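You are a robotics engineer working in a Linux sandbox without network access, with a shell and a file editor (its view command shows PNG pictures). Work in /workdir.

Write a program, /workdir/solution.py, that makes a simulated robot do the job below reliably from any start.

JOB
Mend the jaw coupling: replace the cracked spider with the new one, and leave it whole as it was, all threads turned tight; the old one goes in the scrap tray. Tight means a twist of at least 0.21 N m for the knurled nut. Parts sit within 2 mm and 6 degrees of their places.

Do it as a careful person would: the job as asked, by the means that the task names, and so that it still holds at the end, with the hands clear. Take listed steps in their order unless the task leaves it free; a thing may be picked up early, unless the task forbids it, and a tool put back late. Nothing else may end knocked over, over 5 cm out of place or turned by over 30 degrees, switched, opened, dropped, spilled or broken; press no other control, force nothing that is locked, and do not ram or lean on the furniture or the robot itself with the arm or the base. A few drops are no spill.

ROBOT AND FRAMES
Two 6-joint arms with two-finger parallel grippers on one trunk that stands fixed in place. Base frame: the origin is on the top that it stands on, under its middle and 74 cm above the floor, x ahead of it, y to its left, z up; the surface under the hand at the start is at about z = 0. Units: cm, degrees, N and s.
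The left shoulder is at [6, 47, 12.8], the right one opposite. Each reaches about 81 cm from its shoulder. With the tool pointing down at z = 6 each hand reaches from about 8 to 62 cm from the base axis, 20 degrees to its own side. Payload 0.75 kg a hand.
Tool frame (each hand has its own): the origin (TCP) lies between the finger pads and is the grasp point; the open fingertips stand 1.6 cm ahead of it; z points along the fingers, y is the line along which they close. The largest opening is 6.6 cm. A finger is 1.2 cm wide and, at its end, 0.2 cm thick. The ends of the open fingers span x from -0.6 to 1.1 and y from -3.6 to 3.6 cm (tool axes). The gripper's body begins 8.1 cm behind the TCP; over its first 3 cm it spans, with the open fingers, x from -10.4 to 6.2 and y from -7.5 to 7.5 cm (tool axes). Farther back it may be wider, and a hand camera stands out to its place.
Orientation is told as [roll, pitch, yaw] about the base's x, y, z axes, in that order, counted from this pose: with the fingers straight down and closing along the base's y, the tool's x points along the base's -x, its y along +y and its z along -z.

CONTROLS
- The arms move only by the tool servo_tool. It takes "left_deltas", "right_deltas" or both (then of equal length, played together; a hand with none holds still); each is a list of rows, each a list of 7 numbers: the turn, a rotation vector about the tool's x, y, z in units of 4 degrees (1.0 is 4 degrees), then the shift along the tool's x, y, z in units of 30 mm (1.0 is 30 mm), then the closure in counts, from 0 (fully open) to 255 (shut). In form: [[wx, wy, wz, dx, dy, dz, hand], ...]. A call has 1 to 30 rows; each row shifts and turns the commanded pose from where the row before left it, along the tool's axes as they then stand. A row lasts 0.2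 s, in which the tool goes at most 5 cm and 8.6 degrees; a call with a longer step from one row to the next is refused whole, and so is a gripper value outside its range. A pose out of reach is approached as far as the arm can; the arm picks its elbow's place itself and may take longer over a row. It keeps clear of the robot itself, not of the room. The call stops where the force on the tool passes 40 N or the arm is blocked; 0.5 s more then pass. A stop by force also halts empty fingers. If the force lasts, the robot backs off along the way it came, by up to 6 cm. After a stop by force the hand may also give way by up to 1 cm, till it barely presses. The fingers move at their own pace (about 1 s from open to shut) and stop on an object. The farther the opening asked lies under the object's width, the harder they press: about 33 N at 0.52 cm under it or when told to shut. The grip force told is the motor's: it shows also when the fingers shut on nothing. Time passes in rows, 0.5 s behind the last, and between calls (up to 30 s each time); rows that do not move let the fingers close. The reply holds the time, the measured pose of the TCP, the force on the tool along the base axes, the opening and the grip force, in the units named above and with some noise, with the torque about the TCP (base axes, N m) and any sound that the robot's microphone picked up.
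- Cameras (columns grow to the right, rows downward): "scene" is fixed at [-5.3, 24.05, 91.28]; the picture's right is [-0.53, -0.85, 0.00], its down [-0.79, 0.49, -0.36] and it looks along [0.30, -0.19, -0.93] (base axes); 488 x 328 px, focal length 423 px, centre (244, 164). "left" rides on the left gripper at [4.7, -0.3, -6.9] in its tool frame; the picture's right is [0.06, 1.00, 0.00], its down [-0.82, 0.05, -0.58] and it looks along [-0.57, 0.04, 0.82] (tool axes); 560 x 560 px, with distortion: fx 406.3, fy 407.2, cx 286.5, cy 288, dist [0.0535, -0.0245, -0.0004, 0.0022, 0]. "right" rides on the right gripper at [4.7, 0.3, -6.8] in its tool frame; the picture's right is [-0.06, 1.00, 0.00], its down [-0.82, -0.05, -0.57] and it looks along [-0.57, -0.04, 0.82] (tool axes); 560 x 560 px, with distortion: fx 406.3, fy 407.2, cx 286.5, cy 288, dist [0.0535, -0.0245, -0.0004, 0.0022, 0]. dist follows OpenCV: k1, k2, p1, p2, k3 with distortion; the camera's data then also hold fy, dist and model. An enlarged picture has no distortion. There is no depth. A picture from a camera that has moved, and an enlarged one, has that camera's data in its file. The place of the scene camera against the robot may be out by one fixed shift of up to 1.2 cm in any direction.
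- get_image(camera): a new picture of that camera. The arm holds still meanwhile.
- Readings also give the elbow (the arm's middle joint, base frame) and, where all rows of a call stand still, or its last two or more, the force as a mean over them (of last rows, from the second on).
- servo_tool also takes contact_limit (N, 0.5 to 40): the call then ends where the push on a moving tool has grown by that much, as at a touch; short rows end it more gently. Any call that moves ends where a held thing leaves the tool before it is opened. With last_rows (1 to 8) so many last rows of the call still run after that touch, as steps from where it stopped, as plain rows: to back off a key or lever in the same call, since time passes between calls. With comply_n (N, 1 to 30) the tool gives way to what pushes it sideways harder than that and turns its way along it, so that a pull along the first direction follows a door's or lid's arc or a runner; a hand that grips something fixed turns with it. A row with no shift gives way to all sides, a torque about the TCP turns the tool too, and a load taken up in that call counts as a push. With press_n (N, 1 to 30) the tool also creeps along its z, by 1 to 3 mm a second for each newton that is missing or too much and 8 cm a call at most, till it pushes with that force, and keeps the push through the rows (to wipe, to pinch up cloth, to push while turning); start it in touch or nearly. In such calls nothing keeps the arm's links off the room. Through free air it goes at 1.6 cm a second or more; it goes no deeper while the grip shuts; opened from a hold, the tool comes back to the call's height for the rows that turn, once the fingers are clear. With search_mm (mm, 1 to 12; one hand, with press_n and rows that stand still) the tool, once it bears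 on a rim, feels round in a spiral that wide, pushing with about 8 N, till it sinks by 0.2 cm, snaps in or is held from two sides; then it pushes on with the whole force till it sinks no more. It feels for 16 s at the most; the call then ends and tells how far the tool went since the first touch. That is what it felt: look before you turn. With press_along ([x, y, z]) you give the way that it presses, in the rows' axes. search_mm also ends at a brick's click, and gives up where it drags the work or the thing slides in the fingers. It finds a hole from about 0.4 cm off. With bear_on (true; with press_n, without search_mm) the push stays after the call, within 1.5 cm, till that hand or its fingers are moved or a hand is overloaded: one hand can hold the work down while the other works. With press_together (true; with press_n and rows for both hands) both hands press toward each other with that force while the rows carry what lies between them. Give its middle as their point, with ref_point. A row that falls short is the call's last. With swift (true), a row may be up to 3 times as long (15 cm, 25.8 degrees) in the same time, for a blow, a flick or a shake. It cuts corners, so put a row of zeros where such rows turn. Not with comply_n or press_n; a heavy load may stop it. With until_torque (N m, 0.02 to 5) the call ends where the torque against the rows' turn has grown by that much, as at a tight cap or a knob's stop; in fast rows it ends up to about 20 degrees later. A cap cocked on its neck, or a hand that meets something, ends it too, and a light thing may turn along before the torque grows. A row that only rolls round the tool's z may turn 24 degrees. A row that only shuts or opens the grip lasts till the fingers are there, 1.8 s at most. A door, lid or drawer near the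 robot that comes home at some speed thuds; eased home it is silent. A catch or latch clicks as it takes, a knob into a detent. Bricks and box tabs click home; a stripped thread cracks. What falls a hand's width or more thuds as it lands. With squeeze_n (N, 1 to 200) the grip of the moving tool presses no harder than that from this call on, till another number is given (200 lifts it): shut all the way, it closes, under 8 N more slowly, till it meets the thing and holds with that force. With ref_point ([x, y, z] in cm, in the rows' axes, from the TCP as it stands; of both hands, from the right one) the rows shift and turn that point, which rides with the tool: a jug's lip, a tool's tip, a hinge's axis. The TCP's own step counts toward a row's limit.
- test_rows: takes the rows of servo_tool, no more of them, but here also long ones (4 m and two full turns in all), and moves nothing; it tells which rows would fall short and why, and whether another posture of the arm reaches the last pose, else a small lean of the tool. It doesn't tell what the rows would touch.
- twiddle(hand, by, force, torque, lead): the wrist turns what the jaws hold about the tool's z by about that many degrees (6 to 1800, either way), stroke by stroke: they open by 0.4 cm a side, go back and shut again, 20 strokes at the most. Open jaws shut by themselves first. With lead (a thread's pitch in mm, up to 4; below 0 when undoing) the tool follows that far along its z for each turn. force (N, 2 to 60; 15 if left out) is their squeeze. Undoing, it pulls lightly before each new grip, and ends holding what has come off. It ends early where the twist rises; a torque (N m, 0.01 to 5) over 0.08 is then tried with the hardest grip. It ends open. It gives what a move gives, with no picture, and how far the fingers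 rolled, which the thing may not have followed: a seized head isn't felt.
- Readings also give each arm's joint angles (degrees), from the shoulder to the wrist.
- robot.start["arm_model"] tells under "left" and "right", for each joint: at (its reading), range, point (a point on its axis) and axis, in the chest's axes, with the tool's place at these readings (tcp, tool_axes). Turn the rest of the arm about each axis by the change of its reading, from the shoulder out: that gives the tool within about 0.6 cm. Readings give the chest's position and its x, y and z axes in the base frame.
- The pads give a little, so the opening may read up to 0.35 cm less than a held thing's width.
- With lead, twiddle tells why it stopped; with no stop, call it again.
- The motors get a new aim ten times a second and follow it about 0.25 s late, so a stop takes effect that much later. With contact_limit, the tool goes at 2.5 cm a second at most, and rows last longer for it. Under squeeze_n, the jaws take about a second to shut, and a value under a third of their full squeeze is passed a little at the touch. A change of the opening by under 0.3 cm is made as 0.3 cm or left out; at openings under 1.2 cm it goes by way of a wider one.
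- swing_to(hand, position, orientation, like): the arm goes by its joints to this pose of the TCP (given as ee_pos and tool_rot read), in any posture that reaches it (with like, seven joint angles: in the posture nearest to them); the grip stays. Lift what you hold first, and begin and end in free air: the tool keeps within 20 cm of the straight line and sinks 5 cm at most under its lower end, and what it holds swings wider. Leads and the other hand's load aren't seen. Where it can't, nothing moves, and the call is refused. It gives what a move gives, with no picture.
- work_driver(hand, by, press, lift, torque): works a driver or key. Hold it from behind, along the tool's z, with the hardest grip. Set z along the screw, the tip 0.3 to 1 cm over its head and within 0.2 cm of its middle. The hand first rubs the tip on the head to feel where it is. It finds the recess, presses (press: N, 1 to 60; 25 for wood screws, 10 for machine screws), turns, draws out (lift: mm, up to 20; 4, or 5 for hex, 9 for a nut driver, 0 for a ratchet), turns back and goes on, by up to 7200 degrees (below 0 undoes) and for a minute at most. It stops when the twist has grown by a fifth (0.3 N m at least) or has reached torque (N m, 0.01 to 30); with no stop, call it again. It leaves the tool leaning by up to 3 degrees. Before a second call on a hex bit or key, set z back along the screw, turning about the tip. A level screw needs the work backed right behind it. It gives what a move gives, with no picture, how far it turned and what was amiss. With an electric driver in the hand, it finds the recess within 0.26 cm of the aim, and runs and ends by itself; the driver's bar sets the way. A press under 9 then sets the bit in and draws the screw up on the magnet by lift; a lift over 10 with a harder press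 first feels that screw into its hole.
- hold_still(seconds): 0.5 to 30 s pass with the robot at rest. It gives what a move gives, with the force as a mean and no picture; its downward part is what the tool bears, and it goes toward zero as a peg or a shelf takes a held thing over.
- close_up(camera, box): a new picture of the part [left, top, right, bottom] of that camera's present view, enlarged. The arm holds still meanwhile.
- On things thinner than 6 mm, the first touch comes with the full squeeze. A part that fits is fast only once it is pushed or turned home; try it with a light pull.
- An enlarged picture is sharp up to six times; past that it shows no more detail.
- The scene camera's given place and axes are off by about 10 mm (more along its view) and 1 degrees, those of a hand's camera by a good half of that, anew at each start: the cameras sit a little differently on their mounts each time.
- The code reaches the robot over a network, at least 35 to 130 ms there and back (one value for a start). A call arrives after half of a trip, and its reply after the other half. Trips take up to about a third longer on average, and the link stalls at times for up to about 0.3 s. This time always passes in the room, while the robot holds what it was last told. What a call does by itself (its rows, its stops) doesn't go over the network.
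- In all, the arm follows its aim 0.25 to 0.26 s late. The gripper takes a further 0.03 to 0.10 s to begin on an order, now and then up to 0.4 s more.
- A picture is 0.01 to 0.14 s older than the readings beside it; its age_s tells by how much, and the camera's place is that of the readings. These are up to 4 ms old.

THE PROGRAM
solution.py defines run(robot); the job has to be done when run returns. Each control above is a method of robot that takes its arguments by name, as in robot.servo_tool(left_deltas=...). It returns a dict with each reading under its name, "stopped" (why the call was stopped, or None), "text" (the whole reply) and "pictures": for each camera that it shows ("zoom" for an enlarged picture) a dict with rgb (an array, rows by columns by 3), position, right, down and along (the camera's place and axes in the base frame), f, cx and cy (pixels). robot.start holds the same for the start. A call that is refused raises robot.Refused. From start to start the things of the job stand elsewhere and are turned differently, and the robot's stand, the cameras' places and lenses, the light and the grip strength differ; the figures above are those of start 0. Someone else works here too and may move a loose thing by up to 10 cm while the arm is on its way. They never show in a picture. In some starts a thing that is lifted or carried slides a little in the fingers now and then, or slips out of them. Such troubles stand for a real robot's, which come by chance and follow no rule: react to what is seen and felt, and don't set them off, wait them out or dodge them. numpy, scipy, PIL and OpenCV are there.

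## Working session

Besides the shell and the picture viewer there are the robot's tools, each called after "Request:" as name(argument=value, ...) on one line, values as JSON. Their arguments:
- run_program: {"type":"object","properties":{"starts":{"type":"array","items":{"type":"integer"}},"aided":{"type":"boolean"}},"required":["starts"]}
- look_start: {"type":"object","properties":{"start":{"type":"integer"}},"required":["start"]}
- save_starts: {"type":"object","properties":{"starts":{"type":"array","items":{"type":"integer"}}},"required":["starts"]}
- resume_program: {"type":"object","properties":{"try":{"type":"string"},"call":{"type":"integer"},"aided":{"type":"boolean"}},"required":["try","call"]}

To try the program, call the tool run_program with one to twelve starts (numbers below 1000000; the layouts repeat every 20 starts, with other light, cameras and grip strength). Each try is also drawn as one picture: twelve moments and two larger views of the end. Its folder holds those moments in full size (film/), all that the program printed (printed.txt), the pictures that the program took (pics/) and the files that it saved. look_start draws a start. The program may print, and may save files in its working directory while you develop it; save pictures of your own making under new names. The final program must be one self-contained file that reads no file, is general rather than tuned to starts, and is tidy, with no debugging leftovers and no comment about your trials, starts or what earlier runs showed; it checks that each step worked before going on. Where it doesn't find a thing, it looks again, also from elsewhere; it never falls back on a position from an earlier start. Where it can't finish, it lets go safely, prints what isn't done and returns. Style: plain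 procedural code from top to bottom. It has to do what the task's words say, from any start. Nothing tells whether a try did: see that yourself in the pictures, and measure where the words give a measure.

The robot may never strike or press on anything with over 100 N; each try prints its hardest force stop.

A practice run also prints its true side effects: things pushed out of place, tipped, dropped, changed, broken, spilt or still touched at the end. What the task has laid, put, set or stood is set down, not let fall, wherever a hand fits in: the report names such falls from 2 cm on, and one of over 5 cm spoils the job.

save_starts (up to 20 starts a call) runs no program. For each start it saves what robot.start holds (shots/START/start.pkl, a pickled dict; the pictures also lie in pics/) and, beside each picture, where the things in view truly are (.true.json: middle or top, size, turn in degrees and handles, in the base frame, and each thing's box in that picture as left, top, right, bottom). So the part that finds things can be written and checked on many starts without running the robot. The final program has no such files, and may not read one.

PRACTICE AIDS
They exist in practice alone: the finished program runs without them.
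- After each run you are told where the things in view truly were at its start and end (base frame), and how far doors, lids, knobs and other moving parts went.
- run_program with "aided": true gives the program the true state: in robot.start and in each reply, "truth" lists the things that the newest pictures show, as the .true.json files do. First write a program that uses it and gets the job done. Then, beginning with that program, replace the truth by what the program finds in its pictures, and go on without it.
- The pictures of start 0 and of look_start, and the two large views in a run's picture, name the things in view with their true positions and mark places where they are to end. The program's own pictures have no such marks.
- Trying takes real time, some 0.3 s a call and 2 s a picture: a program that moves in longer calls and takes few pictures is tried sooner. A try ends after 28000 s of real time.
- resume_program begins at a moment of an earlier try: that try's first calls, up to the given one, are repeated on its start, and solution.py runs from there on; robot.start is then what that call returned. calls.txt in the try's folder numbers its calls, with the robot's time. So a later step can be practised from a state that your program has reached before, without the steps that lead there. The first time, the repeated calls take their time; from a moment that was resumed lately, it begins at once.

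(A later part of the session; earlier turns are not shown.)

```bash
cd /workdir; cat src/d_motion.py src/e_look.py
```

```text
# ---------------------------------------------------------------- moving an arm

def make_arm(side):
    start = world["robot"].start
    model = start["arm_model"][side]
    arm = dict(side=side, sign=1 if side == "left" else -1, model=model, closure=0, holds=None,
               shoulder=np.add(start["chest position"], model["point"][1]),
               skew=np.eye(4), offset=np.zeros(3), play=np.zeros(6))
    take_readings(arm, start)
    arm["aim"] = arm["read"]
    arm["given_mount"] = inverse(arm["read"]) @ camera_pose(start["pictures"][side])
    return arm


def take_readings(arm, reply):
    side = arm["side"]
    turned = Rotation.from_euler("xyz", reply[side + "_tool_rot"], degrees=True).as_matrix()
    arm["read"] = frame(turned, reply[side + "_ee_pos"]) @ DOWN
    arm["joints"], arm["opening"] = reply[side + "_joint angles"], reply[side + "_opening"]


def bearing(arm, point):
    return heading(np.asarray(point)[:2] - arm["shoulder"][:2])


def hand_pose(point, yaw, lean=0.0):
    """The hand pointing down, its fingers leaning away from its camera by that much."""
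    return shift(*point) @ turn("z", yaw) @ turn("y", -lean) @ DOWN


def yaw_of(hand):
    return heading(hand[:3, 1]) - 90


def lean_of(hand):
    return heading(-hand[2, 2::-2])


def true_pose(arm):
    """Where the hand truly is: its reading, put right by what its camera has seen."""
    read = arm["read"]
    waist = turn("z", bearing(arm, read[:3, 3]))
    return frame((waist @ arm["skew"] @ waist.T @ read)[:3, :3], read[:3, 3] + arm["offset"])


def held_pose(arm):
    return true_pose(arm) @ arm["in_hand"]


def as_read(arm, pose):
    place = pose[:3, 3] - arm["offset"]
    waist = turn("z", bearing(arm, place))
    return frame((waist @ arm["skew"].T @ waist.T @ pose)[:3, :3], place)


def jacobian(arm):
    """The turn and shift of the tool for one radian of each joint."""
    model, M, columns = arm["model"], shift(*world["robot"].start["chest position"]), []
    for axis, point, at, angle in zip(model["axis"], model["point"], model["at"], arm["joints"]):
        if np.any(axis):
            direction = M[:3, :3] @ axis
            columns.append(np.r_[direction, np.cross(direction, arm["read"][:3, 3] - apply(M, point))])
            R = Rotation.from_rotvec(np.radians(angle - at) * np.array(axis)).as_matrix()
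            M = M @ frame(R, point - R @ point)
    return np.column_stack(columns)


def in_joints(arm, change):
    J = jacobian(arm)
    return np.linalg.solve(J.T @ J + 1e-4 * np.eye(6), J.T @ change)


def dead_band(arm):
    """How far friction holds each joint behind its aim. That of the shoulder grows with the reach."""
    return np.radians([0.3, 0.0145 * apart(arm["read"][:3, 3], arm["shoulder"]), 0.4, 0.08, 0.06, 0.2])


def send(arm, rows, **options):
    """Play rows, follow the commanded pose and notice a part that leaves the fingers."""
    aim, read = arm["aim"], arm["read"]
    for first in range(0, len(rows), 30):
        batch = [[float(value) for value in row] + [arm["closure"]] for row in rows[first:first + 30]]
        reply = world["robot"].servo_tool(**{arm["side"] + "_deltas": batch}, **options)
        take_readings(arm, reply)
        for row in batch:
            arm["aim"] = arm["aim"] @ frame(Rotation.from_rotvec(np.radians(4) * np.array(row[:3])).as_matrix(),
                                            3 * np.array(row[3:6]))
        if reply["stopped"] or "out of reach" in reply["text"]:
            arm["aim"] = arm["read"]
            break
    left_behind = in_joints(arm, difference(arm["read"], arm["aim"]) - difference(read, aim))
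    arm["play"] = np.clip(arm["play"] + left_behind, -dead_band(arm), dead_band(arm))
    if arm["holds"] and reply["stopped"]:
        take_readings(arm, world["robot"].hold_still(seconds=2))
    if arm["holds"] and arm["opening"] < 1.2 * arm["holds"]["radius"]:
        part, arm["holds"] = arm["holds"], None
        world["poses"][part["name"]] = upright(held_pose(arm))
        raise Mishap(f"the {part['name']} slipped out of the fingers")
    return reply


def rows_for(arm, change, spin=0.0, pace=2.5):
    """Rows that turn and shift the commanded pose, and besides spin it about the vertical."""
    count = int(np.ceil(max(np.linalg.norm(change[3:]) / pace,
                            (np.degrees(np.linalg.norm(change[:3])) + abs(spin)) / 8, 1)))
    rows, last = [], arm["aim"]
    for part in np.arange(1, count + 1) / count:
        pose = displaced(arm["aim"], part * change)
        pose[:3, :3] = turn("z", part * spin)[:3, :3] @ pose[:3, :3]
        step = difference(np.eye(4), inverse(last) @ pose)
        rows.append(np.r_[np.degrees(step[:3]) / 4, step[3:] / 3])
        last = pose
    return rows


def within_reach(arm, pose):
    """The pose, drawn toward the shoulder as far as it is out of reach."""
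    wrist = apply(as_read(arm, pose), [0, 0, -WRIST_TO_TOOL]) - arm["shoulder"]
    out = np.hypot(wrist[0], wrist[1])
    excess = max(out - np.sqrt(max(WRIST_REACH ** 2 - wrist[2] ** 2, 1)), 0)
    return shift(*(-excess / out * wrist[:2])) @ pose


def wrist_angles(arm, pose):
    """How far the forearm rolls, the wrist bends and the hand rolls to take a pose."""
    read = as_read(arm, pose)
    wrist = apply(read, [0, 0, -WRIST_TO_TOOL]) - arm["shoulder"]
    slope = np.arctan2(wrist[2], np.hypot(wrist[0], wrist[1])) - np.arccos(min(np.linalg.norm(wrist) / ARM_LENGTH, 1))
    forearm = turn("z", heading(wrist)) @ turn("y", -np.degrees(slope))
    return Rotation.from_matrix((forearm.T @ read @ DOWN @ turn("y", 90))[:3, :3]).as_euler("XYX", degrees=True)


def move(arm, goal, pace=2.5):
    """Go straight to a pose, turning the way round that the wrist allows."""
    goal = as_read(arm, within_reach(arm, goal))
    for _ in range(3):
        now = arm["read"]
        waists = [bearing(arm, pose[:3, 3]) for pose in (now, goal)]
        spin = waists[1] + wrap(yaw_of(goal) - waists[1]) - waists[0] - wrap(yaw_of(now) - waists[0])
        unspun = frame((turn("z", -spin) @ goal)[:3, :3], goal[:3, 3])
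        reply = send(arm, rows_for(arm, difference(now, unspun), spin, pace))
        near = np.linalg.norm(arm["read"][:3, 3] - goal[:3, 3]) < 3 and angle_between(arm["read"], goal) < 10
        if not reply["stopped"] and (near or "out of reach" not in reply["text"]):
            return
        if reply["stopped"] and "left the tool" not in reply["stopped"]:
            break
    raise Mishap(f"the {arm['side']} arm was stopped on its way")


def nudge(arm, change):
    """Make a small move. Each joint that has to reverse is also told the way it loses to friction.
    Tells whether it went without meeting something hard."""
    wanted = in_joints(arm, change)
    way = np.sign(wanted) * (np.abs(wanted) > np.radians(0.06))
    extra = way * dead_band(arm) - np.abs(way) * arm["play"]
    stopped = send(arm, rows_for(arm, change + jacobian(arm) @ extra, pace=0.8))["stopped"]
    return not stopped or "left the tool" in stopped


def settle(arm, goal, tolerance=0.08):
    """Close in on a pose near by, through free air."""
    for _ in range(6):
        error = difference(arm["read"], as_read(arm, goal))
        off, angle = np.linalg.norm(error[3:] * [1, 1, 0.6]), np.degrees(np.linalg.norm(error[:3]))
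        askew = angle > 8 * tolerance
        if off < tolerance and not askew:
            return
        if angle > 8:
            move(arm, goal, pace=1.0)
        elif not nudge(arm, error * np.repeat([askew, 1 if off > 0.3 else 0.8], 3)):
            raise Mishap(f"the {arm['side']} hand met something")


def climb(arm, goal, give=0.5, step=0.5, slack=0.0):
    """Go up or down to a place along the plumb line through it, or till the hand stays behind by
    `give` because it bears on something. Tells whether it got there."""
    way, behind_by = np.sign(goal[2] - true_pose(arm)[2, 3]), 0.0
    while behind_by < give:
        rest = goal - true_pose(arm)[:3, 3]
        if way * rest[2] < 0.1:
            return True
        stride = np.clip(0.85 * way * rest[2], 0.12, step)
        aside = rest[:2] * np.clip(0.7 - slack / (np.linalg.norm(rest[:2]) + 1e-6), 0, 1) * (behind_by < 0.3)
        if not nudge(arm, np.r_[0, 0, 0, aside, way * stride]):
            return False
        gained = way * (true_pose(arm)[2, 3] + rest[2] - goal[2])
        behind_by = 0.0 if gained > 0.7 * stride else behind_by + stride - gained
    send(arm, rows_for(arm, np.array([0, 0, 0, 0, 0, -way * behind_by])))
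    return False


def set_opening(arm, opening, squeeze=200):
    """Move the fingers and wait till they stand."""
    arm["closure"] = int(round(255 * (1 - opening / WIDE_OPEN)))
    for _ in range(5):
        before = arm["opening"]
        send(arm, [np.zeros(6)] * 2, squeeze_n=squeeze)
        if abs(arm["opening"] - opening) < 0.1 or abs(arm["opening"] - before) < 0.04:
            return


def straightened(hand):
    """The hand with no more lean than it can travel with."""
    return hand @ turn("y", np.clip(lean_of(hand), -8, 22) - lean_of(hand)).T


def travel(arm, goal):
    """Up, across and down; over the coupling where the way leads past it."""
    now = true_pose(arm)
    hanging = now[2, 3] + 0.4 - lowest(arm["holds"], held_pose(arm)) if arm["holds"] else 0.0
    way = np.linspace(now[:3, 3], goal[:3, 3], 40)
    floor = TRAY_RIM + 2.0
    if "fixture" not in world or apart(way, at_coupling()).min() < 11:
        floor = STUD_TOP + 1.0
    level = max(floor + max(hanging, 1.8), min(now[2, 3], goal[2, 3]))
    if apart(now[:3, 3], goal[:3, 3]) > 2.5 or abs(wrap(yaw_of(goal) - yaw_of(now))) > 20:
        start = shift(z=max(max(level, goal[2, 3]) + 0.5 - now[2, 3], 0)) @ straightened(now)
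        end = shift(z=max(max(level, min(now[2, 3], 20)) - goal[2, 3], 0)) @ straightened(goal)
        if not np.allclose(start, now, atol=[0.05, 0.05, 0.05, 1.2]):
            move(arm, start)
        if not np.allclose(end, goal, atol=[0.05, 0.05, 0.05, 0.7]):
            move(arm, end)
    move(arm, goal)


def go_home(arm):
    home = hand_pose((24, 43 * arm["sign"], 24), 0)
    if apart(true_pose(arm)[:3, 3], home[:3, 3]) > 3:
        travel(arm, home)


def use(arm):
    """Put the other arm out of the way."""
    for other in world["arms"]:
        if other is not arm:
            go_home(other)
    return arm


# ---------------------------------------------------------------- looking

def at_coupling():
    return world["fixture"][:3, 3]


def hand_picture(arm):
    return world["robot"].get_image(camera=arm["side"])["pictures"][arm["side"]]


def calibrate_camera(arm):
    """Find where the camera sits on its hand from how it sees the fingers against the bare table."""
    for x, lean in ((25, -25), (21, -35), (29, -30)):
        travel(arm, hand_pose((x, 44 * arm["sign"], 18), 0, lean))
        sightings = []
        for opening in (3.0, WIDE_OPEN):
            set_opening(arm, opening)
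            picture = hand_picture(arm)
            arm["balance"] = colour_balance(picture)
            outline = finger_outline(arm["opening"])
            sightings.append((make_view(picture, np.eye(4), arm["balance"]), lambda eye, outline=outline: outline))
        tool, quality = fit(sightings, inverse(arm["given_mount"]), (1, 1, 0.8), (70, 40, 15, 6, 3, 2),
                            pivot=arm["given_mount"][:3, 3])
        if quality > 0.8:
            arm["mount"] = inverse(tool)
            return
    raise Unfinished(f"the {arm['side']} camera does not show its fingers clearly")


def look(arm):
    picture = hand_picture(arm)
    arm["read"] = camera_pose(picture) @ inverse(arm["given_mount"])
    tool = true_pose(arm)
    view = make_view(picture, tool @ arm["mount"], arm["balance"])
    return without(view, finger_covers(view, tool, arm["opening"]))


def look_at_scene():
    picture = world["robot"].get_image(camera="scene")["pictures"]["scene"]
    return make_view(picture, camera_pose(picture), colour_balance(picture))


def lookouts():
    """Views of the whole work place, one after the other: the scene camera, then the hands'."""
    use(None)
    yield look_at_scene()
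    for stations in (((12, 20), (28, 20)), ((20, 7), (38, 24), (14, 33))):
        for arm in world["arms"]:
            for x, y in stations:
                travel(use(arm), hand_pose((x, y * arm["sign"], 28), 0))
                yield look(arm)


def robot_feet():
    """The middle and radius of the scene camera's post and of each arm's base."""
    return [(np.zeros(3), 5.0)] + [(arm["shoulder"], 10.0) for arm in world["arms"]]


def is_table(view, place):
    """Tells whether the table is what the view shows toward a place, and not the robot or something tall."""
    sight, tall = np.linspace(place, view["camera"][:3, 3], 80)[:, None], world["tall"]
    return (-12 < place[0] < 64 and abs(place[1]) < 64 and all(apart(place, foot) > r for foot, r in robot_feet())
            and not ((apart(sight, tall) < 1.0) & (sight[..., 2] < tall[:, 2])).any())


def beside_fixture(view, part):
    """The view, blind to as much of the fixture as could be taken for that part."""
    fixture, height = world["fixture"], world["open_face"] + 1.0
    covers = [silhouette(view, fixture @ shift(z=height), 3.2, height - BLOCK_TOP),
              silhouette(view, fixture @ shift(z=STUD_TOP), 0.9, STUD_TOP - BLOCK_TOP)]
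    if part is HUB:
        covers.append(cover(view, apply(fixture, box_points(PLATE_HALF + 0.4, PLATE_HALF + 0.4, PLATE_TOP))))
    return without(view, covers)


def blobs(view, colour, radius, top, height):
    """Places on the table where a patch of that colour has about that size, the likeliest first."""
    mask = cv2.morphologyEx(coloured(view, colour), cv2.MORPH_CLOSE, np.ones((3, 3), np.uint8))
    _, _, stats, middles = cv2.connectedComponentsWithStats(mask)
    found = []
    for (_, _, width, length, area), middle in zip(stats[1:], middles[1:]):
        if area < 15:
            continue
        place = on_level(view, middle, top - height / 2)
        if not is_table(view, place):
            continue
        M = shift(place[0], place[1], top)
        expected = silhouette(view, M, radius, height)
        size = area / max(cv2.contourArea(expected), 1)
        if 0.12 < size < 1.8 and max(width, length) < 1.6 * max(cv2.boundingRect(expected)[2:]):
            around = apply(shift(place[0], place[1]), np.vstack([ring(radius + 1.5), ring(2 * radius + 3)]))
            score = min(size, 0.6) + share(view, "table", around) - 2 * share(view, "white", around)
            if score > 0.3:
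                found.append((score, M))
    return [M for _, M in sorted(found, key=lambda entry: -entry[0])]


def best_fit(view, outline_from, starts, doubt, accept, pivot=(0, 0, 0), either_way=False):
    """The best acceptable fit from any of the starts, or None."""
    best, best_quality = None, 0.0
    for start in starts:
        distance = np.linalg.norm(start[:3, 3] + pivot - view["camera"][:3, 3])
        reach = float(np.clip(view["lens"][0, 0] * 0.5 / distance, 6, 24))
        reaches = (reach, reach, reach / 2, reach / 2, max(reach / 4, 3), 2.5, 2)
        M, quality = fit([(view, outline_from)], start, doubt, reaches, pivot, either_way)
        if quality > best_quality + 0.06 and accept(M, quality):
            best, best_quality = M, quality
        if best_quality > 0.75:
            break
    return best


def scattered(M, spacing, rings=1):
    yield M
    for count in range(1, rings + 1):
        for point in ring(count * spacing, 0, 6 * count):
            yield shift(*point) @ M


def fit_fixture(view, starts, face, doubt):
    def accept(M, quality):
        return quality > 0.66 and share(view, "green", apply(M, ring(3.3, BLOCK_TOP))) > 0.05 and tilt_of(M) < 12

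    return best_fit(view, lambda eye: fixture_outline(eye, face), starts, doubt, accept, (0, 0, HUB_SEAT))


def anchor(arm, view, face, seen=None):
    """Put the arm's readings right by the fixture, which never moves. Gives the view, put right too."""
    for spacing, rings, doubt in ((0.5, 1, (0.5, 0.5, 0.4)), (0.8, 3, (3, 3, 1.0))):
        if seen is None:
            seen = fit_fixture(view, scattered(world["fixture"], spacing, rings), face, doubt)
    if seen is None:
        return view
    tool = world["fixture"] @ inverse(seen) @ true_pose(arm)
    waist = turn("z", bearing(arm, arm["read"][:3, 3]))
    arm["skew"] = waist.T @ frame(tool[:3, :3] @ arm["read"][:3, :3].T) @ waist
    arm["offset"] = tool[:3, 3] - arm["read"][:3, 3]
    return dict(view, camera=tool @ arm["mount"])


def meet_fixture(arm, guess):
    """Look at the supposed fixture from near by and, if it is there, anchor the arm to it."""
    for back in (5, 7):
        yaw = bearing(arm, guess[:3, 3])
        travel(use(arm), hand_pose(apply(shift(*guess[:2, 3]) @ turn("z", yaw), [-back, 0, 20]), yaw))
        view = look(arm)
        starts = [start @ turn("z", angle) for angle in (0, 15, -15, 30, -30, 45)
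                  for start in scattered(shift(*guess[:2, 3]) @ frame(guess[:3, :3]), 1.0, 6)]
        seen = fit_fixture(view, starts, HUB_SEAT, (4, 6, 1.5))
        if seen is not None:
            if "fixture" not in world:
                place = apply(seen, [0, 0, HUB_SEAT])
                world["fixture"] = shift(place[0], place[1]) @ frame(upright(seen)[:3, :3])
            anchor(arm, view, HUB_SEAT, seen)
            return True
        greens = blobs(view, "green", BLOCK_HALF * 1.2, BLOCK_TOP, 2.0)
        guess = min(greens, key=lambda M: apart(M[:3, 3], guess[:3, 3]), default=guess)
    return False


def find_fixture():
    for view in lookouts():
        for guess in blobs(view, "green", BLOCK_HALF * 1.2, BLOCK_TOP, 3.0)[:2]:
            first, second = by_nearness(guess[:3, 3])
            if meet_fixture(first, guess):
                if not meet_fixture(second, world["fixture"]):
                    print(f"The {second['side']} camera did not make out the coupling at first sight.")
                return
    raise Unfinished("the coupling is nowhere to be seen")


def fit_part(view, part, starts, aloft, squash=1.0):
    """The pose of a part, or None. One that lies on the table has its foot in shadow."""
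    face = np.vstack([ring(0.5 * part["radius"] if part is NUT else 0.95), ring(0.7 * part["radius"])])
    by_silhouette = aloft and part is NUT
    outline_from = nut_silhouette if by_silhouette else lambda eye: part_outline(eye, part, squash)
    doubt = (1.5 if by_silhouette else 3, 10 if part["legs"] else 0.01, 1.0)
    for either_way in (False, True):
        def accept(M, quality):
            eye = apply(inverse(M), view["camera"][:3, 3])
            return (quality > (0.62 if either_way else 0.55) and (aloft or eye[2] > 0.27 * np.linalg.norm(eye))
                    and share(view, part["colour"], apply(M, face)) > 0.25)

        M = best_fit(view, outline_from, starts, doubt, accept, either_way=either_way)
        if M is not None:
            return M
    return None


def spun(part, starts):
    return [start @ turn("z", angle) for start in starts for angle in ((0, 20, 40) if part["legs"] else (0,))]


def on_shaft(M):
    return apart(M[:3, 3], at_coupling()) < 1.5 and M[2, 3] > LOWER_FACE


def fit_on_shaft(view, part, guess):
    stud = silhouette(view, world["fixture"] @ shift(z=STUD_TOP), 0.5, STUD_TOP - SPIDER_SEAT)
    heights = np.arange(part["seat"], STUD_TOP + part["bore"] + 0.5, 0.7) - guess[2, 3]
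    starts = [guess] + [shift(z=z) @ guess for z in heights] + list(scattered(guess, 0.5))
    M = fit_part(without(view, [stud]) if part["legs"] else view, part, spun(part, starts), aloft=True)
    return None if M is None or part is HUB and M[2, 3] < SPIDER_SEAT else M


def fit_lying(view, part, guess):
    """A part that lies flat, or nearly. In the yellow tray the nut is found by its hole, and a hub
    that is too low lies on its top face."""
    last = [guess] if tilt_of(guess) < 35 and not on_shaft(guess) else []
    starts = list(last)
    for top in (part["height"], part["height"] + PLATE_TOP):
        places = blobs(view, part["colour"], part["radius"], top, 0.0 if part is HUB else 0.7)[:2]
        if part is NUT:
            places += blobs(view, "dark", NUT["hole"], top, 0.0)[:3]
        starts += [start for place in places for start in scattered(place @ frame(upright(guess)[:3, :3]), 0.5)]
    M = fit_part(view, part, spun(part, starts + [near for start in last for near in scattered(start, 0.7, 2)]), False)
    if M is None or part is not HUB:
        return M
    return None if on_shaft(M) else turned_over(HUB, M) if M[2, 3] < (HUB["height"] + HUB["bore"]) / 2 else M


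def follow_tumbled(view, part, guess):
    """A nut or hub that has tumbled and was last seen in about that pose."""
    def accept(M, quality):
        return quality > 0.6 and apart(M[:3, 3], guess[:3, 3]) < 2.5 and M[:3, 2] @ guess[:3, 2] > 0.95

    M = best_fit(view, lambda eye: drum_outline(eye, part), scattered(guess, 0.5, 3), (5, 5, 0.6), accept,
                 (0, 0, -part["bore"] / 2), either_way=True)
    return None if M is None else grounded(view, M, np.vstack(convex_pieces(part)), lowest(part, guess))


def fit_tumbled(whole_view, part):
    """A part in any pose, on the table or on top of the coupling."""
    matches = []
    for floor, view in ((0.0, beside_fixture(whole_view, part)), (world["open_face"], whole_view)):
        for blob in blobs(view, part["colour"], part["radius"], floor + part["radius"], part["radius"])[:2]:
            if (floor > 0) == (apart(blob[:3, 3], at_coupling()) < BLOCK_HALF):
                matches.append(match_shape(view, part, blob[:3, 3] - [0, 0, part["radius"] / 2], floor))
    M, score = max(matches, key=lambda match: match[1], default=(None, 0.0))
    return M if score > 0.68 else None


def see_part(arm, part, guess):
    """One look at a part that is expected at a pose. Gives its pose, or None.
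    Nut and spider look the same from both faces, so they keep the side up that the guess has."""
    view, M = look(arm), None
    face_up = turned_over(part, guess) if guess[2, 2] < 0 else guess
    if on_shaft(guess):
        view = anchor(arm, view, world["open_face"])
        M = fit_on_shaft(view, part, face_up)
    if M is None and 30 < tilt_of(guess) < 150 and not part["legs"]:
        M = follow_tumbled(view, part, guess)
    if M is None:
        M = fit_lying(view, part, face_up)
        if M is None or part is HUB and 7 < tilt_of(M) < 173:
            otherwise = fit_tumbled(view, part)
            M = M if otherwise is None else otherwise
    if M is None or apart(M[:3, 3], guess[:3, 3]) > 20:
        return None
    if part is not HUB and M[:3, 2] @ guess[:3, 2] < -0.3:
        M = turned_over(part, M)
    world["poses"][part["name"]] = M
    return M


def see_in_hand(arm):
    """Measure how the held part sits in the fingers. Gives the view."""
    part, view, tool = arm["holds"], look(arm), true_pose(arm)
    expected = held_pose(arm)
    starts = [displaced(expected, np.r_[np.radians(tip) * tool[:3, 1], x * tool[:3, 0] + z * tool[:3, 2]])
              for tip in (0, -15, 15) for z in (0, 0.5, -0.5, 1.0) for x in (0, -0.5, 0.5)]
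    squash = min((arm["opening"] + 0.08) / (2 * part["radius"]), 1.0)
    M = fit_part(dict(view, blind=0 * view["blind"]), part, starts, True, squash)
    if M is not None and abs(apply(inverse(tool), M[:3, 3])[1]) < 0.6:
        arm["in_hand"] = inverse(tool) @ M
    return view


def see_tray(view, guess):
    """The rectangle near a guess that best covers the yellow and leaves out the table.
    Gives its pose, or None, and what share of it is seen to be yellow."""
    steps = np.arange(-60, 61) * 0.4
    points = np.stack(np.meshgrid(steps + guess[0, 3], steps + guess[1, 3], [TRAY_RIM / 2], indexing="ij"), -1)[:, :, 0]
    pixels = project(view, points.reshape(-1, 3)).reshape(len(steps), len(steps), 2)
    evidence = np.float32(sample(coloured(view, "yellow"), pixels)) - sample(coloured(view, "table"), pixels)
    best, best_score = None, 0.12
    for yaw in heading(guess[:3, 0]) + np.arange(0, 180, 7.5):
        local = apply(inverse(shift(*guess[:2, 3]) @ turn("z", yaw)), points[35:-35, 35:-35])
        inside = np.float32((np.abs(local[..., :2]) < TRAY_HALF).all(-1))
        score = cv2.filter2D(evidence, -1, inside / inside.sum(), borderType=cv2.BORDER_CONSTANT)
        score = score - 0.001 * apart(points, guess[:3, 3])
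        if score.max() > best_score + 0.002:
            best_score = score.max()
            best = shift(*points.reshape(-1, 3)[score.argmax(), :2]) @ turn("z", yaw)
    return best, best_score


def spot_tray(view):
    for guess in blobs(view, "yellow", TRAY_HALF[0], TRAY_RIM, TRAY_RIM)[:1]:
        return see_tray(view, guess)
    return None, 0.0


def leaflet_points(pale, free):
    """Points over the cells that the leaflet covers, as high as it is there: it leans back from the robot."""
    hidden = ~free & (apart(CELLS, at_coupling()) > 10)
    paper = cv2.morphologyEx(np.uint8(pale & hidden), cv2.MORPH_OPEN, np.ones((2, 2), np.uint8))
    covered = hidden & (cv2.erode(cv2.dilate(paper, np.ones((21, 21), np.uint8)), np.ones((15, 15), np.uint8)) > 0)
    depth = cv2.dilate(np.cumsum(covered, axis=0, dtype=np.float32), np.ones((1, 11), np.uint8))
    return (CELLS + np.minimum(2 + 2.1 * depth, TALL)[..., None] * [0, 0, 1])[covered]


def survey():
    """Map the bare table and what stands on it, and find the tray and the new spider."""
    free, pale = np.zeros((2,) + CELLS.shape[:2], bool)
    poses, tray_score = world["poses"], 0.0
    for number, view in enumerate(lookouts()):
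        if number > 0:
            pixels = project(view, CELLS.reshape(-1, 3)).reshape(CELLS.shape[:2] + (2,))
            free |= sample(coloured(view, "table"), pixels) > 0
            pale |= sample(coloured(view, "white"), pixels) > 0
        tray, score = spot_tray(view)
        if tray is not None and score > tray_score:
            poses["tray"], tray_score = tray, score * (1.0 if number else 0.5)
        for M in blobs(view, NEW["colour"], NEW["radius"], NEW["height"], NEW["height"])[:1]:
            if NEW["name"] not in poses or apart(M[:3, 3], poses[NEW["name"]][:3, 3]) < 7:
                poses[NEW["name"]] = M
        if number >= 4 and "tray" in poses and NEW["name"] in poses:
            break
    world["free"], world["tall"] = free, leaflet_points(pale, free)
    if "tray" not in poses:
        raise Unfinished("the scrap tray is nowhere to be seen")


def find_tray():
    for view in lookouts():
        tray, _ = spot_tray(view)
        if tray is not None:
            world["poses"]["tray"] = tray
            return
    raise Unfinished("the scrap tray is nowhere to be seen")
```

```bash
cd /workdir; sed -n 1,330p src/f_task.py
```

```text
# ---------------------------------------------------------------- choosing arm, place and turn

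def by_nearness(point):
    return sorted(world["arms"], key=lambda arm: apart(arm["shoulder"], point))


def stretch(arm, point):
    """How far out a place is for an arm; the coupling counts for more, as it is high."""
    return apart(arm["shoulder"], point) - (0 if apart(point, at_coupling()) < 1.5 else 3.5)


def arm_for(source, target):
    """The arm that best reaches both places, or else the first."""
    best = min(world["arms"], key=lambda arm: max(stretch(arm, source), stretch(arm, target)))
    if max(stretch(best, source), stretch(best, target)) < 57.3:
        return best
    return by_nearness(source)[0]


def lean_for(arm, *places):
    """A far place is reached with the fingers leaning outward."""
    return float(np.clip(max(2.5 * (stretch(arm, place) - 50) * (stretch(arm, place) < 58) for place in places), 0, 18))


def obstacles(part):
    """Points on the tops of everything that the hand must keep clear of."""
    fixture, rim = world["fixture"], box_points(*TRAY_HALF, TRAY_RIM)
    points = [world["tall"], apply(fixture, ring(0.5, STUD_TOP, 6)),
              apply(fixture, ring(2.9, world["open_face"] + 1.3, 24)),
              apply(fixture, box_points(BLOCK_HALF, BLOCK_HALF, BLOCK_TOP)),
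              apply(fixture, box_points(PLATE_HALF, PLATE_HALF, PLATE_TOP)),
              apply(world["poses"]["tray"], rim[(np.abs(rim[:, :2]) == TRAY_HALF).any(1)])]
    points += [apply(shift(*foot[:2]), ring(radius, TALL)) for foot, radius in robot_feet()]
    for other in (NUT, HUB, OLD, NEW):
        if other is not part and other["name"] in world["poses"]:
            points.append(apply(world["poses"][other["name"]], ring(other["radius"], 0, 12)))
    return np.vstack(points)


def awkwardness(arm, part, hands):
    """For each of those poses of the hand: how near it comes to things, how far it turns and bends
    the wrist and how far it is out of reach."""
    tops, off_axis, costs = obstacles(part), apart(hands[0][:3, 3], at_coupling()), []
    if off_axis < BLOCK_HALF:
        out = apart(tops, at_coupling())
        tops = tops[(out > 10) | (out < 0.6) & (off_axis > 1.2)]
    things = np.vstack([tops - [0, 0, depth] for depth in np.arange(0, TALL, 2.5)])
    things = things[(things[:, 2] > 0) & (apart(things, hands[0][:3, 3]) < 25)]
    for hand in hands:
        outside = np.abs(apply(inverse(hand), things)[:, None] - HAND_BOXES[:, 0]) - HAND_BOXES[:, 1]
        gaps = np.sqrt((np.maximum(outside, 0) ** 2).sum(2).min(0, initial=99))
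        crowding = (2 * np.maximum(2.5 - gaps, 0) ** 2 + 80 * np.maximum(0.7 - gaps, 0)).sum()
        high = shift(z=3) @ hand
        swivel, bend, spin = np.abs(wrist_angles(arm, high))
        twist = max(spin, abs(wrap(yaw_of(hand) - bearing(arm, hand[:3, 3]))))
        strain = (twist / 60) ** 2 + 200 * (twist > 160) + (max(swivel - 60, 35 - bend, bend - 115, 0) / 2) ** 2
        costs.append(crowding + strain + 20 * apart(within_reach(arm, high)[:3, 3], high[:3, 3]))
    return np.array(costs)


def free_spot(part, arms):
    """A bare place near the coupling that those arms reach."""
    room = cv2.distanceTransform(np.uint8(world["free"]), cv2.DIST_L2, 5)
    things = obstacles(part)
    high = np.vstack([world["tall"], things[things[:, 2] == TALL]])
    to_thing, to_high = [apart(CELLS[:, :, None], points).min(2) for points in (things, high)]
    to_fixture = apart(CELLS, at_coupling())
    shortfalls = [5.5 - room, 6.5 - to_thing, 11 - to_high, 14.5 - to_fixture]
    for arm in arms:
        out = apart(CELLS, arm["shoulder"])
        shortfalls += [out - (50 if len(arms) == 1 else 55), 28 - out, 3 * (out - 59)]
    cost = to_fixture + sum((np.maximum(shortfall, 0) * 2) ** 2 for shortfall in shortfalls)
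    return CELLS.reshape(-1, 3)[cost.argmin()]


# ---------------------------------------------------------------- picking up and setting down

def grasp_pose(part, M, yaw, lean):
    """The hand on a part, about at that yaw. A spider is taken by two opposite legs, and a part that
    has tumbled across its level diameter."""
    if tumbled(M):
        middle = apply(M, [0, 0, -part["bore"] / 2])
        middle[2] = max(middle[2], lowest(part, M) + 1.0)
        if 30 < tilt_of(M) < 150:
            yaw -= wrap(yaw - heading(M[:3, 2]), 180)
        return hand_pose(middle, yaw, lean) @ shift(-0.2, 0, -1.0)
    twist = yaw - heading(M[:3, 0])
    if part["legs"]:
        twist -= wrap(twist - 30, 60)
    return M @ hand_pose((0, 0, 0.009 * abs(lean) - part["grip"]), twist, lean) @ shift(-0.2, 0, -1.0)


def excess_lean(in_hand):
    """How much farther than it can the hand would have to lean to have a part upright."""
    lean = lean_of(inverse(in_hand))
    return lean - np.clip(lean, *LEAN_LIMITS)


def grasp_options(arm, part, M, target):
    """Poses of the hand on a part and what speaks against each. The hand leans otherwise than usual
    only to keep clear of something or to turn a tumbled part upright."""
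    yaws, usual = bearing(arm, M[:3, 3]) + np.arange(-180, 180, 15), lean_for(arm, M[:3, 3], target)
    if tumbled(M):
        hands = [grasp_pose(part, M, yaw, lean) for lean in (0, -20, LEAN_LIMITS[0], 30) for yaw in yaws]
        faults = [(max(abs(excess_lean(inverse(hand) @ M)) - 30, 0) / 10) ** 2 + (lean_of(hand) / 30) ** 2
                  + 100 * (M[:3, 2] @ hand[:3, 1]) ** 2 for hand in hands]
    else:
        leans = [usual] if on_shaft(M) else [usual, 22, 32, -20]
        hands = [grasp_pose(part, upright(M), yaw, lean) for lean in leans for yaw in yaws]
        faults = [(20 + abs(lean_of(hand)) / 5) * (abs(lean_of(hand) - usual) > 1) for hand in hands]
    return zip(awkwardness(arm, part, hands) + faults, hands)


def choose_grasp(part, M, target, so_far=None):
    """The best arm and grasp. One like those that have just failed counts for less, the one chosen
    so far for more."""
    usual, options = arm_for(M[:3, 3], target), []
    for arm in [usual] if on_shaft(M) else world["arms"]:
        for cost, hand in grasp_options(arm, part, M, target):
            cost += 30 * (arm is not usual) + 30 * sum(angle_between(hand, tried) < 25 for tried in world["tried"])
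            options.append((cost - 5 * (so_far is not None and angle_between(hand, so_far) < 12), arm, hand))
    return min(options, key=lambda option: option[0])[1:]


def guesses(part):
    """Where the part was last seen, the shaft if it was near, all that looks like it, and the tray."""
    last = world["poses"].get(part["name"])
    turned = np.eye(4) if last is None else frame(upright(last)[:3, :3])
    if last is not None:
        yield last if on_shaft(last) or tumbled(last) else shift(*last[:2, 3], min(last[2, 3], part["height"] + 1)) @ turned
        if apart(last[:3, 3], at_coupling()) < 8:
            yield shift(*at_coupling()[:2], part["seat"]) @ turned
    for number, view in enumerate(lookouts()):
        for M in blobs(beside_fixture(view, part), part["colour"], part["radius"], part["height"], part["height"])[:2]:
            yield M @ turned
        if number == 0:
            yield shift(*world["poses"]["tray"][:2, 3], TRAY_RIM + 3) @ turned


def hover_over(part, target):
    """Find a part and stop over it, turned to take it, with the arm that suits the way to the target."""
    for guess in guesses(part):
        arm, hand = choose_grasp(part, guess, target)
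        for looks in range(4):
            back = 3.5 if on_shaft(guess) else 6.5
            if apart(guess[:3, 3], at_coupling()) < 9 and not on_shaft(guess):
                back = max(back, (hand[2, 3] - STUD_TOP - 3.4) / hand[2, 2])
            try:
                travel(use(arm), hand @ shift(z=-back))
            except Mishap:
                world["tried"].append(hand)
                break
            arm["lean"], guess = lean_of(hand), see_part(arm, part, guess)
            if guess is None:
                break
            better_arm, better = choose_grasp(part, guess, target, hand)
            if looks == 3 or better_arm is arm and angle_between(better, hand) < 12 and apart(better[:3, 3], hand[:3, 3]) < 2:
                return arm, guess
            arm, hand = better_arm, better
    raise Unfinished(f"the {part['name']} is nowhere to be seen")


def pick_up(arm, part, M):
    yaw = yaw_of(true_pose(arm))
    for above in (part["radius"] + 0.8 if tumbled(M) else part["grip"] + 1.4, 0, 0, 0):
        goal = shift(z=above) @ grasp_pose(part, M, yaw, arm["lean"])
        if above == 0 and true_pose(arm)[2, 3] > goal[2, 3] + 1:
            settle(arm, shift(z=true_pose(arm)[2, 3] - goal[2, 3]) @ goal, 0.15)
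            if not climb(arm, goal[:3, 3], step=0.7):
                raise Mishap(f"the fingers met something beside the {part['name']}")
        settle(arm, goal, 0.2 if above else 0.1)
        if above == 0 and tumbled(M):
            break
        seen = see_part(arm, part, M)
        if seen is None or apart(seen[:3, 3], M[:3, 3]) > 1.5 or seen[:3, 2] @ M[:3, 2] < 0.9:
            raise Mishap(f"the {part['name']} is no longer where it was")
        M = seen
        error = difference(true_pose(arm), grasp_pose(part, M, yaw, arm["lean"]))
        if above == 0 and np.linalg.norm(error[3:] * [1, 1, 0.6]) < 0.15:
            break
    grip(arm, part, 1.3 if tumbled(M) else 0.45)
    if part["legs"] and not tumbled(M):
        M = M @ turn("z", 60 * round((yaw_of(true_pose(arm)) + 90 - heading(M[:3, 0])) / 60))
    arm["holds"], arm["in_hand"] = part, inverse(true_pose(arm)) @ M
    arm["in_hand"][1, 3] = 0
    if not on_shaft(M):
        move(arm, shift(z=4) @ true_pose(arm), pace=1.0)
    elif not lift_to(arm, STUD_TOP + 0.8 + M[2, 3] - lowest(part, M)):
        let_go(arm)
        raise Mishap(f"the {part['name']} does not come off")


def grip(arm, part, short_by=0.45):
    set_opening(arm, 0, part["squeeze"])
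    if not -short_by - 0.1 * part["legs"] < arm["opening"] - 2 * part["radius"] < 0.25:
        raise Mishap(f"the fingers did not close properly on the {part['name']}")


def lift_to(arm, top):
    """Draw the held part up the shaft till its top is that high."""
    return climb(arm, true_pose(arm)[:3, 3] + [0, 0, top - held_pose(arm)[2, 3]], give=1.6, slack=0.1)


def let_go(arm):
    """Open the fingers and draw them up out of the way. The soft arm springs aside when it is freed,
    so it is put back first. A part that only leans comes to lie flat."""
    part, hand, arm["holds"] = arm["holds"], true_pose(arm), None
    set_opening(arm, WIDE_OPEN)
    if part:
        M = hand @ arm["in_hand"]
        world["poses"][part["name"]] = M if tilt_of(M) > 65 else upright(M)
        settle(arm, hand, 0.2)
        climb(arm, hand[:3, 3] + [0, 0, 2], give=1.5, step=0.8, slack=0.1)
    if true_pose(arm)[2, 3] < 15:
        move(arm, shift(z=1 if part else 3) @ true_pose(arm), pace=1.0)


def holding_at(arm, point, yaw):
    """The pose of the hand that has the held part at a point, with that yaw of its own, and as
    upright as the hand can lean."""
    hand = turn("z", yaw) @ frame(arm["in_hand"][:3, :3].T) @ turn("y", excess_lean(arm["in_hand"]))
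    return shift(*(point - apply(hand, arm["in_hand"][:3, 3]))) @ hand


def set_down(arm, place, floor=0.0):
    """Lower the held part till it stands, and let go. Tells whether the place was free."""
    part, yaws = arm["holds"], np.arange(0, 360, 15)
    attitude = holding_at(arm, np.zeros(3), 0) @ arm["in_hand"]
    rest = np.r_[place[:2], floor - lowest(part, attitude)]
    yaw = yaws[awkwardness(arm, part, [holding_at(arm, rest, yaw) for yaw in yaws]).argmin()]
    travel(arm, holding_at(arm, rest + [0, 0, 4], yaw))
    if not tumbled(attitude):
        see_in_hand(arm)
    settle(arm, holding_at(arm, rest + [0, 0, 3.5], yaw), 0.2)
    if climb(arm, holding_at(arm, rest + [0, 0, 0.7], yaw)[:3, 3], slack=0.1):
        climb(arm, holding_at(arm, rest - [0, 0, 0.8], yaw)[:3, 3], give=0.35, step=0.25, slack=1.0)
    if held_pose(arm)[2, 3] > rest[2] + 1.1:
        move(arm, shift(z=4) @ true_pose(arm))
        return False
    let_go(arm)
    return True


def put_aside(arm, arms):
    """Set the held part down on the bare table, in reach of those arms."""
    for _ in range(4):
        spot = free_spot(arm["holds"], arms)
        if set_down(arm, spot):
            return
        world["free"] &= apart(CELLS, spot) > 3
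    raise Unfinished(f"there is no free place for the {arm['holds']['name']}")


def put_in_tray(arm):
    for _ in range(5):
        tray = world["poses"]["tray"]
        yaw = bearing(arm, tray[:3, 3])
        travel(arm, hand_pose(apply(shift(*tray[:2, 3]) @ turn("z", yaw), [-5, 0, 14]), yaw))
        seen, _ = see_tray(see_in_hand(arm), tray)
        if seen is None:
            break
        world["poses"]["tray"] = seen
        if stretch(arm, seen[:3, 3]) > 57.3:
            return put_aside(arm, world["arms"])
        if apart(seen[:3, 3], tray[:3, 3]) < 2.5 and set_down(arm, seen[:3, 3], TRAY_FLOOR):
            return
    put_aside(arm, [arm])
    find_tray()


def measure_at_shaft(arm):
    """Where the held part is against the fixture, from one picture that shows both."""
    view = see_in_hand(arm)
    hidden = [cover(view, apply(held_pose(arm), piece)) for piece in convex_pieces(arm["holds"])]
    anchor(arm, without(view, hidden), world["open_face"])
    return held_pose(arm)


def centre_over_stud(arm, point, yaw):
    """Bring the held part to a point over the stud, looking until it is there."""
    for _ in range(4):
        settle(arm, holding_at(arm, point, yaw))
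        held = measure_at_shaft(arm)
        if apart(held[:3, 3], point) < 0.1 and tilt_of(held) < 1.0:
            return


def shaft_yaw(arm, yaws):
    """Of those yaws of the held part, the one that suits the arm and lets its camera see the fixture
    across a corner."""
    def cost(yaw):
        hand_yaw = yaw_of(holding_at(arm, at_coupling(), yaw))
        square_on = abs(wrap(hand_yaw - heading(world["fixture"][:3, 0]), 90)) < 12
        return abs(wrap(hand_yaw - bearing(arm, at_coupling()))) + 40 * square_on

    return min(yaws, key=cost)


def lower_to(arm, point, yaw, **options):
    return climb(arm, holding_at(arm, at_coupling() + point, yaw)[:3, 3], **options)


def get_over_stud(arm, yaw, lowest_top):
    """Lower the held part on to the stud, trying a little to the sides where it catches on the end.
    Tells whether it went on."""
    entry = STUD_TOP + arm["holds"]["bore"] + 0.4
    for aside in np.vstack([np.zeros((2, 3)), ring(0.13, 0, 5), ring(0.26, 0, 7)]):
        if not -12 < lean_of(inverse(arm["in_hand"])) < 28:
            break
        centre_over_stud(arm, at_coupling() + aside + [0, 0, entry], yaw)
        lower_to(arm, aside + [0, 0, max(entry - 1.4, lowest_top)], yaw, give=0.9, step=0.35)
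        held = measure_at_shaft(arm)
        if held[2, 3] < entry - 0.8 and tilt_of(held) < 8:
            return True
        lift_to(arm, entry + 0.5 * (tilt_of(held) > 8))
    return False


def mesh(arm, yaw, twists, meshes_at):
    """Slide the held part down to its seat, turning it a little where its jaws or legs do not mesh."""
    part = arm["holds"]
    for twist in twists:
        lower_to(arm, [0, 0, min(meshes_at + 0.35, held_pose(arm)[2, 3])], yaw, give=1.2, slack=0.06)
        held = measure_at_shaft(arm)
        if arm["opening"] < 2 * part["radius"] - 0.75 or tilt_of(held) > 10:
            return
        nudge(arm, difference(true_pose(arm), holding_at(arm, held[:3, 3], yaw + twist)))
        lower_to(arm, [0, 0, part["seat"] - 0.4], yaw + twist, give=0.7, step=0.4, slack=0.08)
        if measure_at_shaft(arm)[2, 3] < part["seat"] + 0.45:
```

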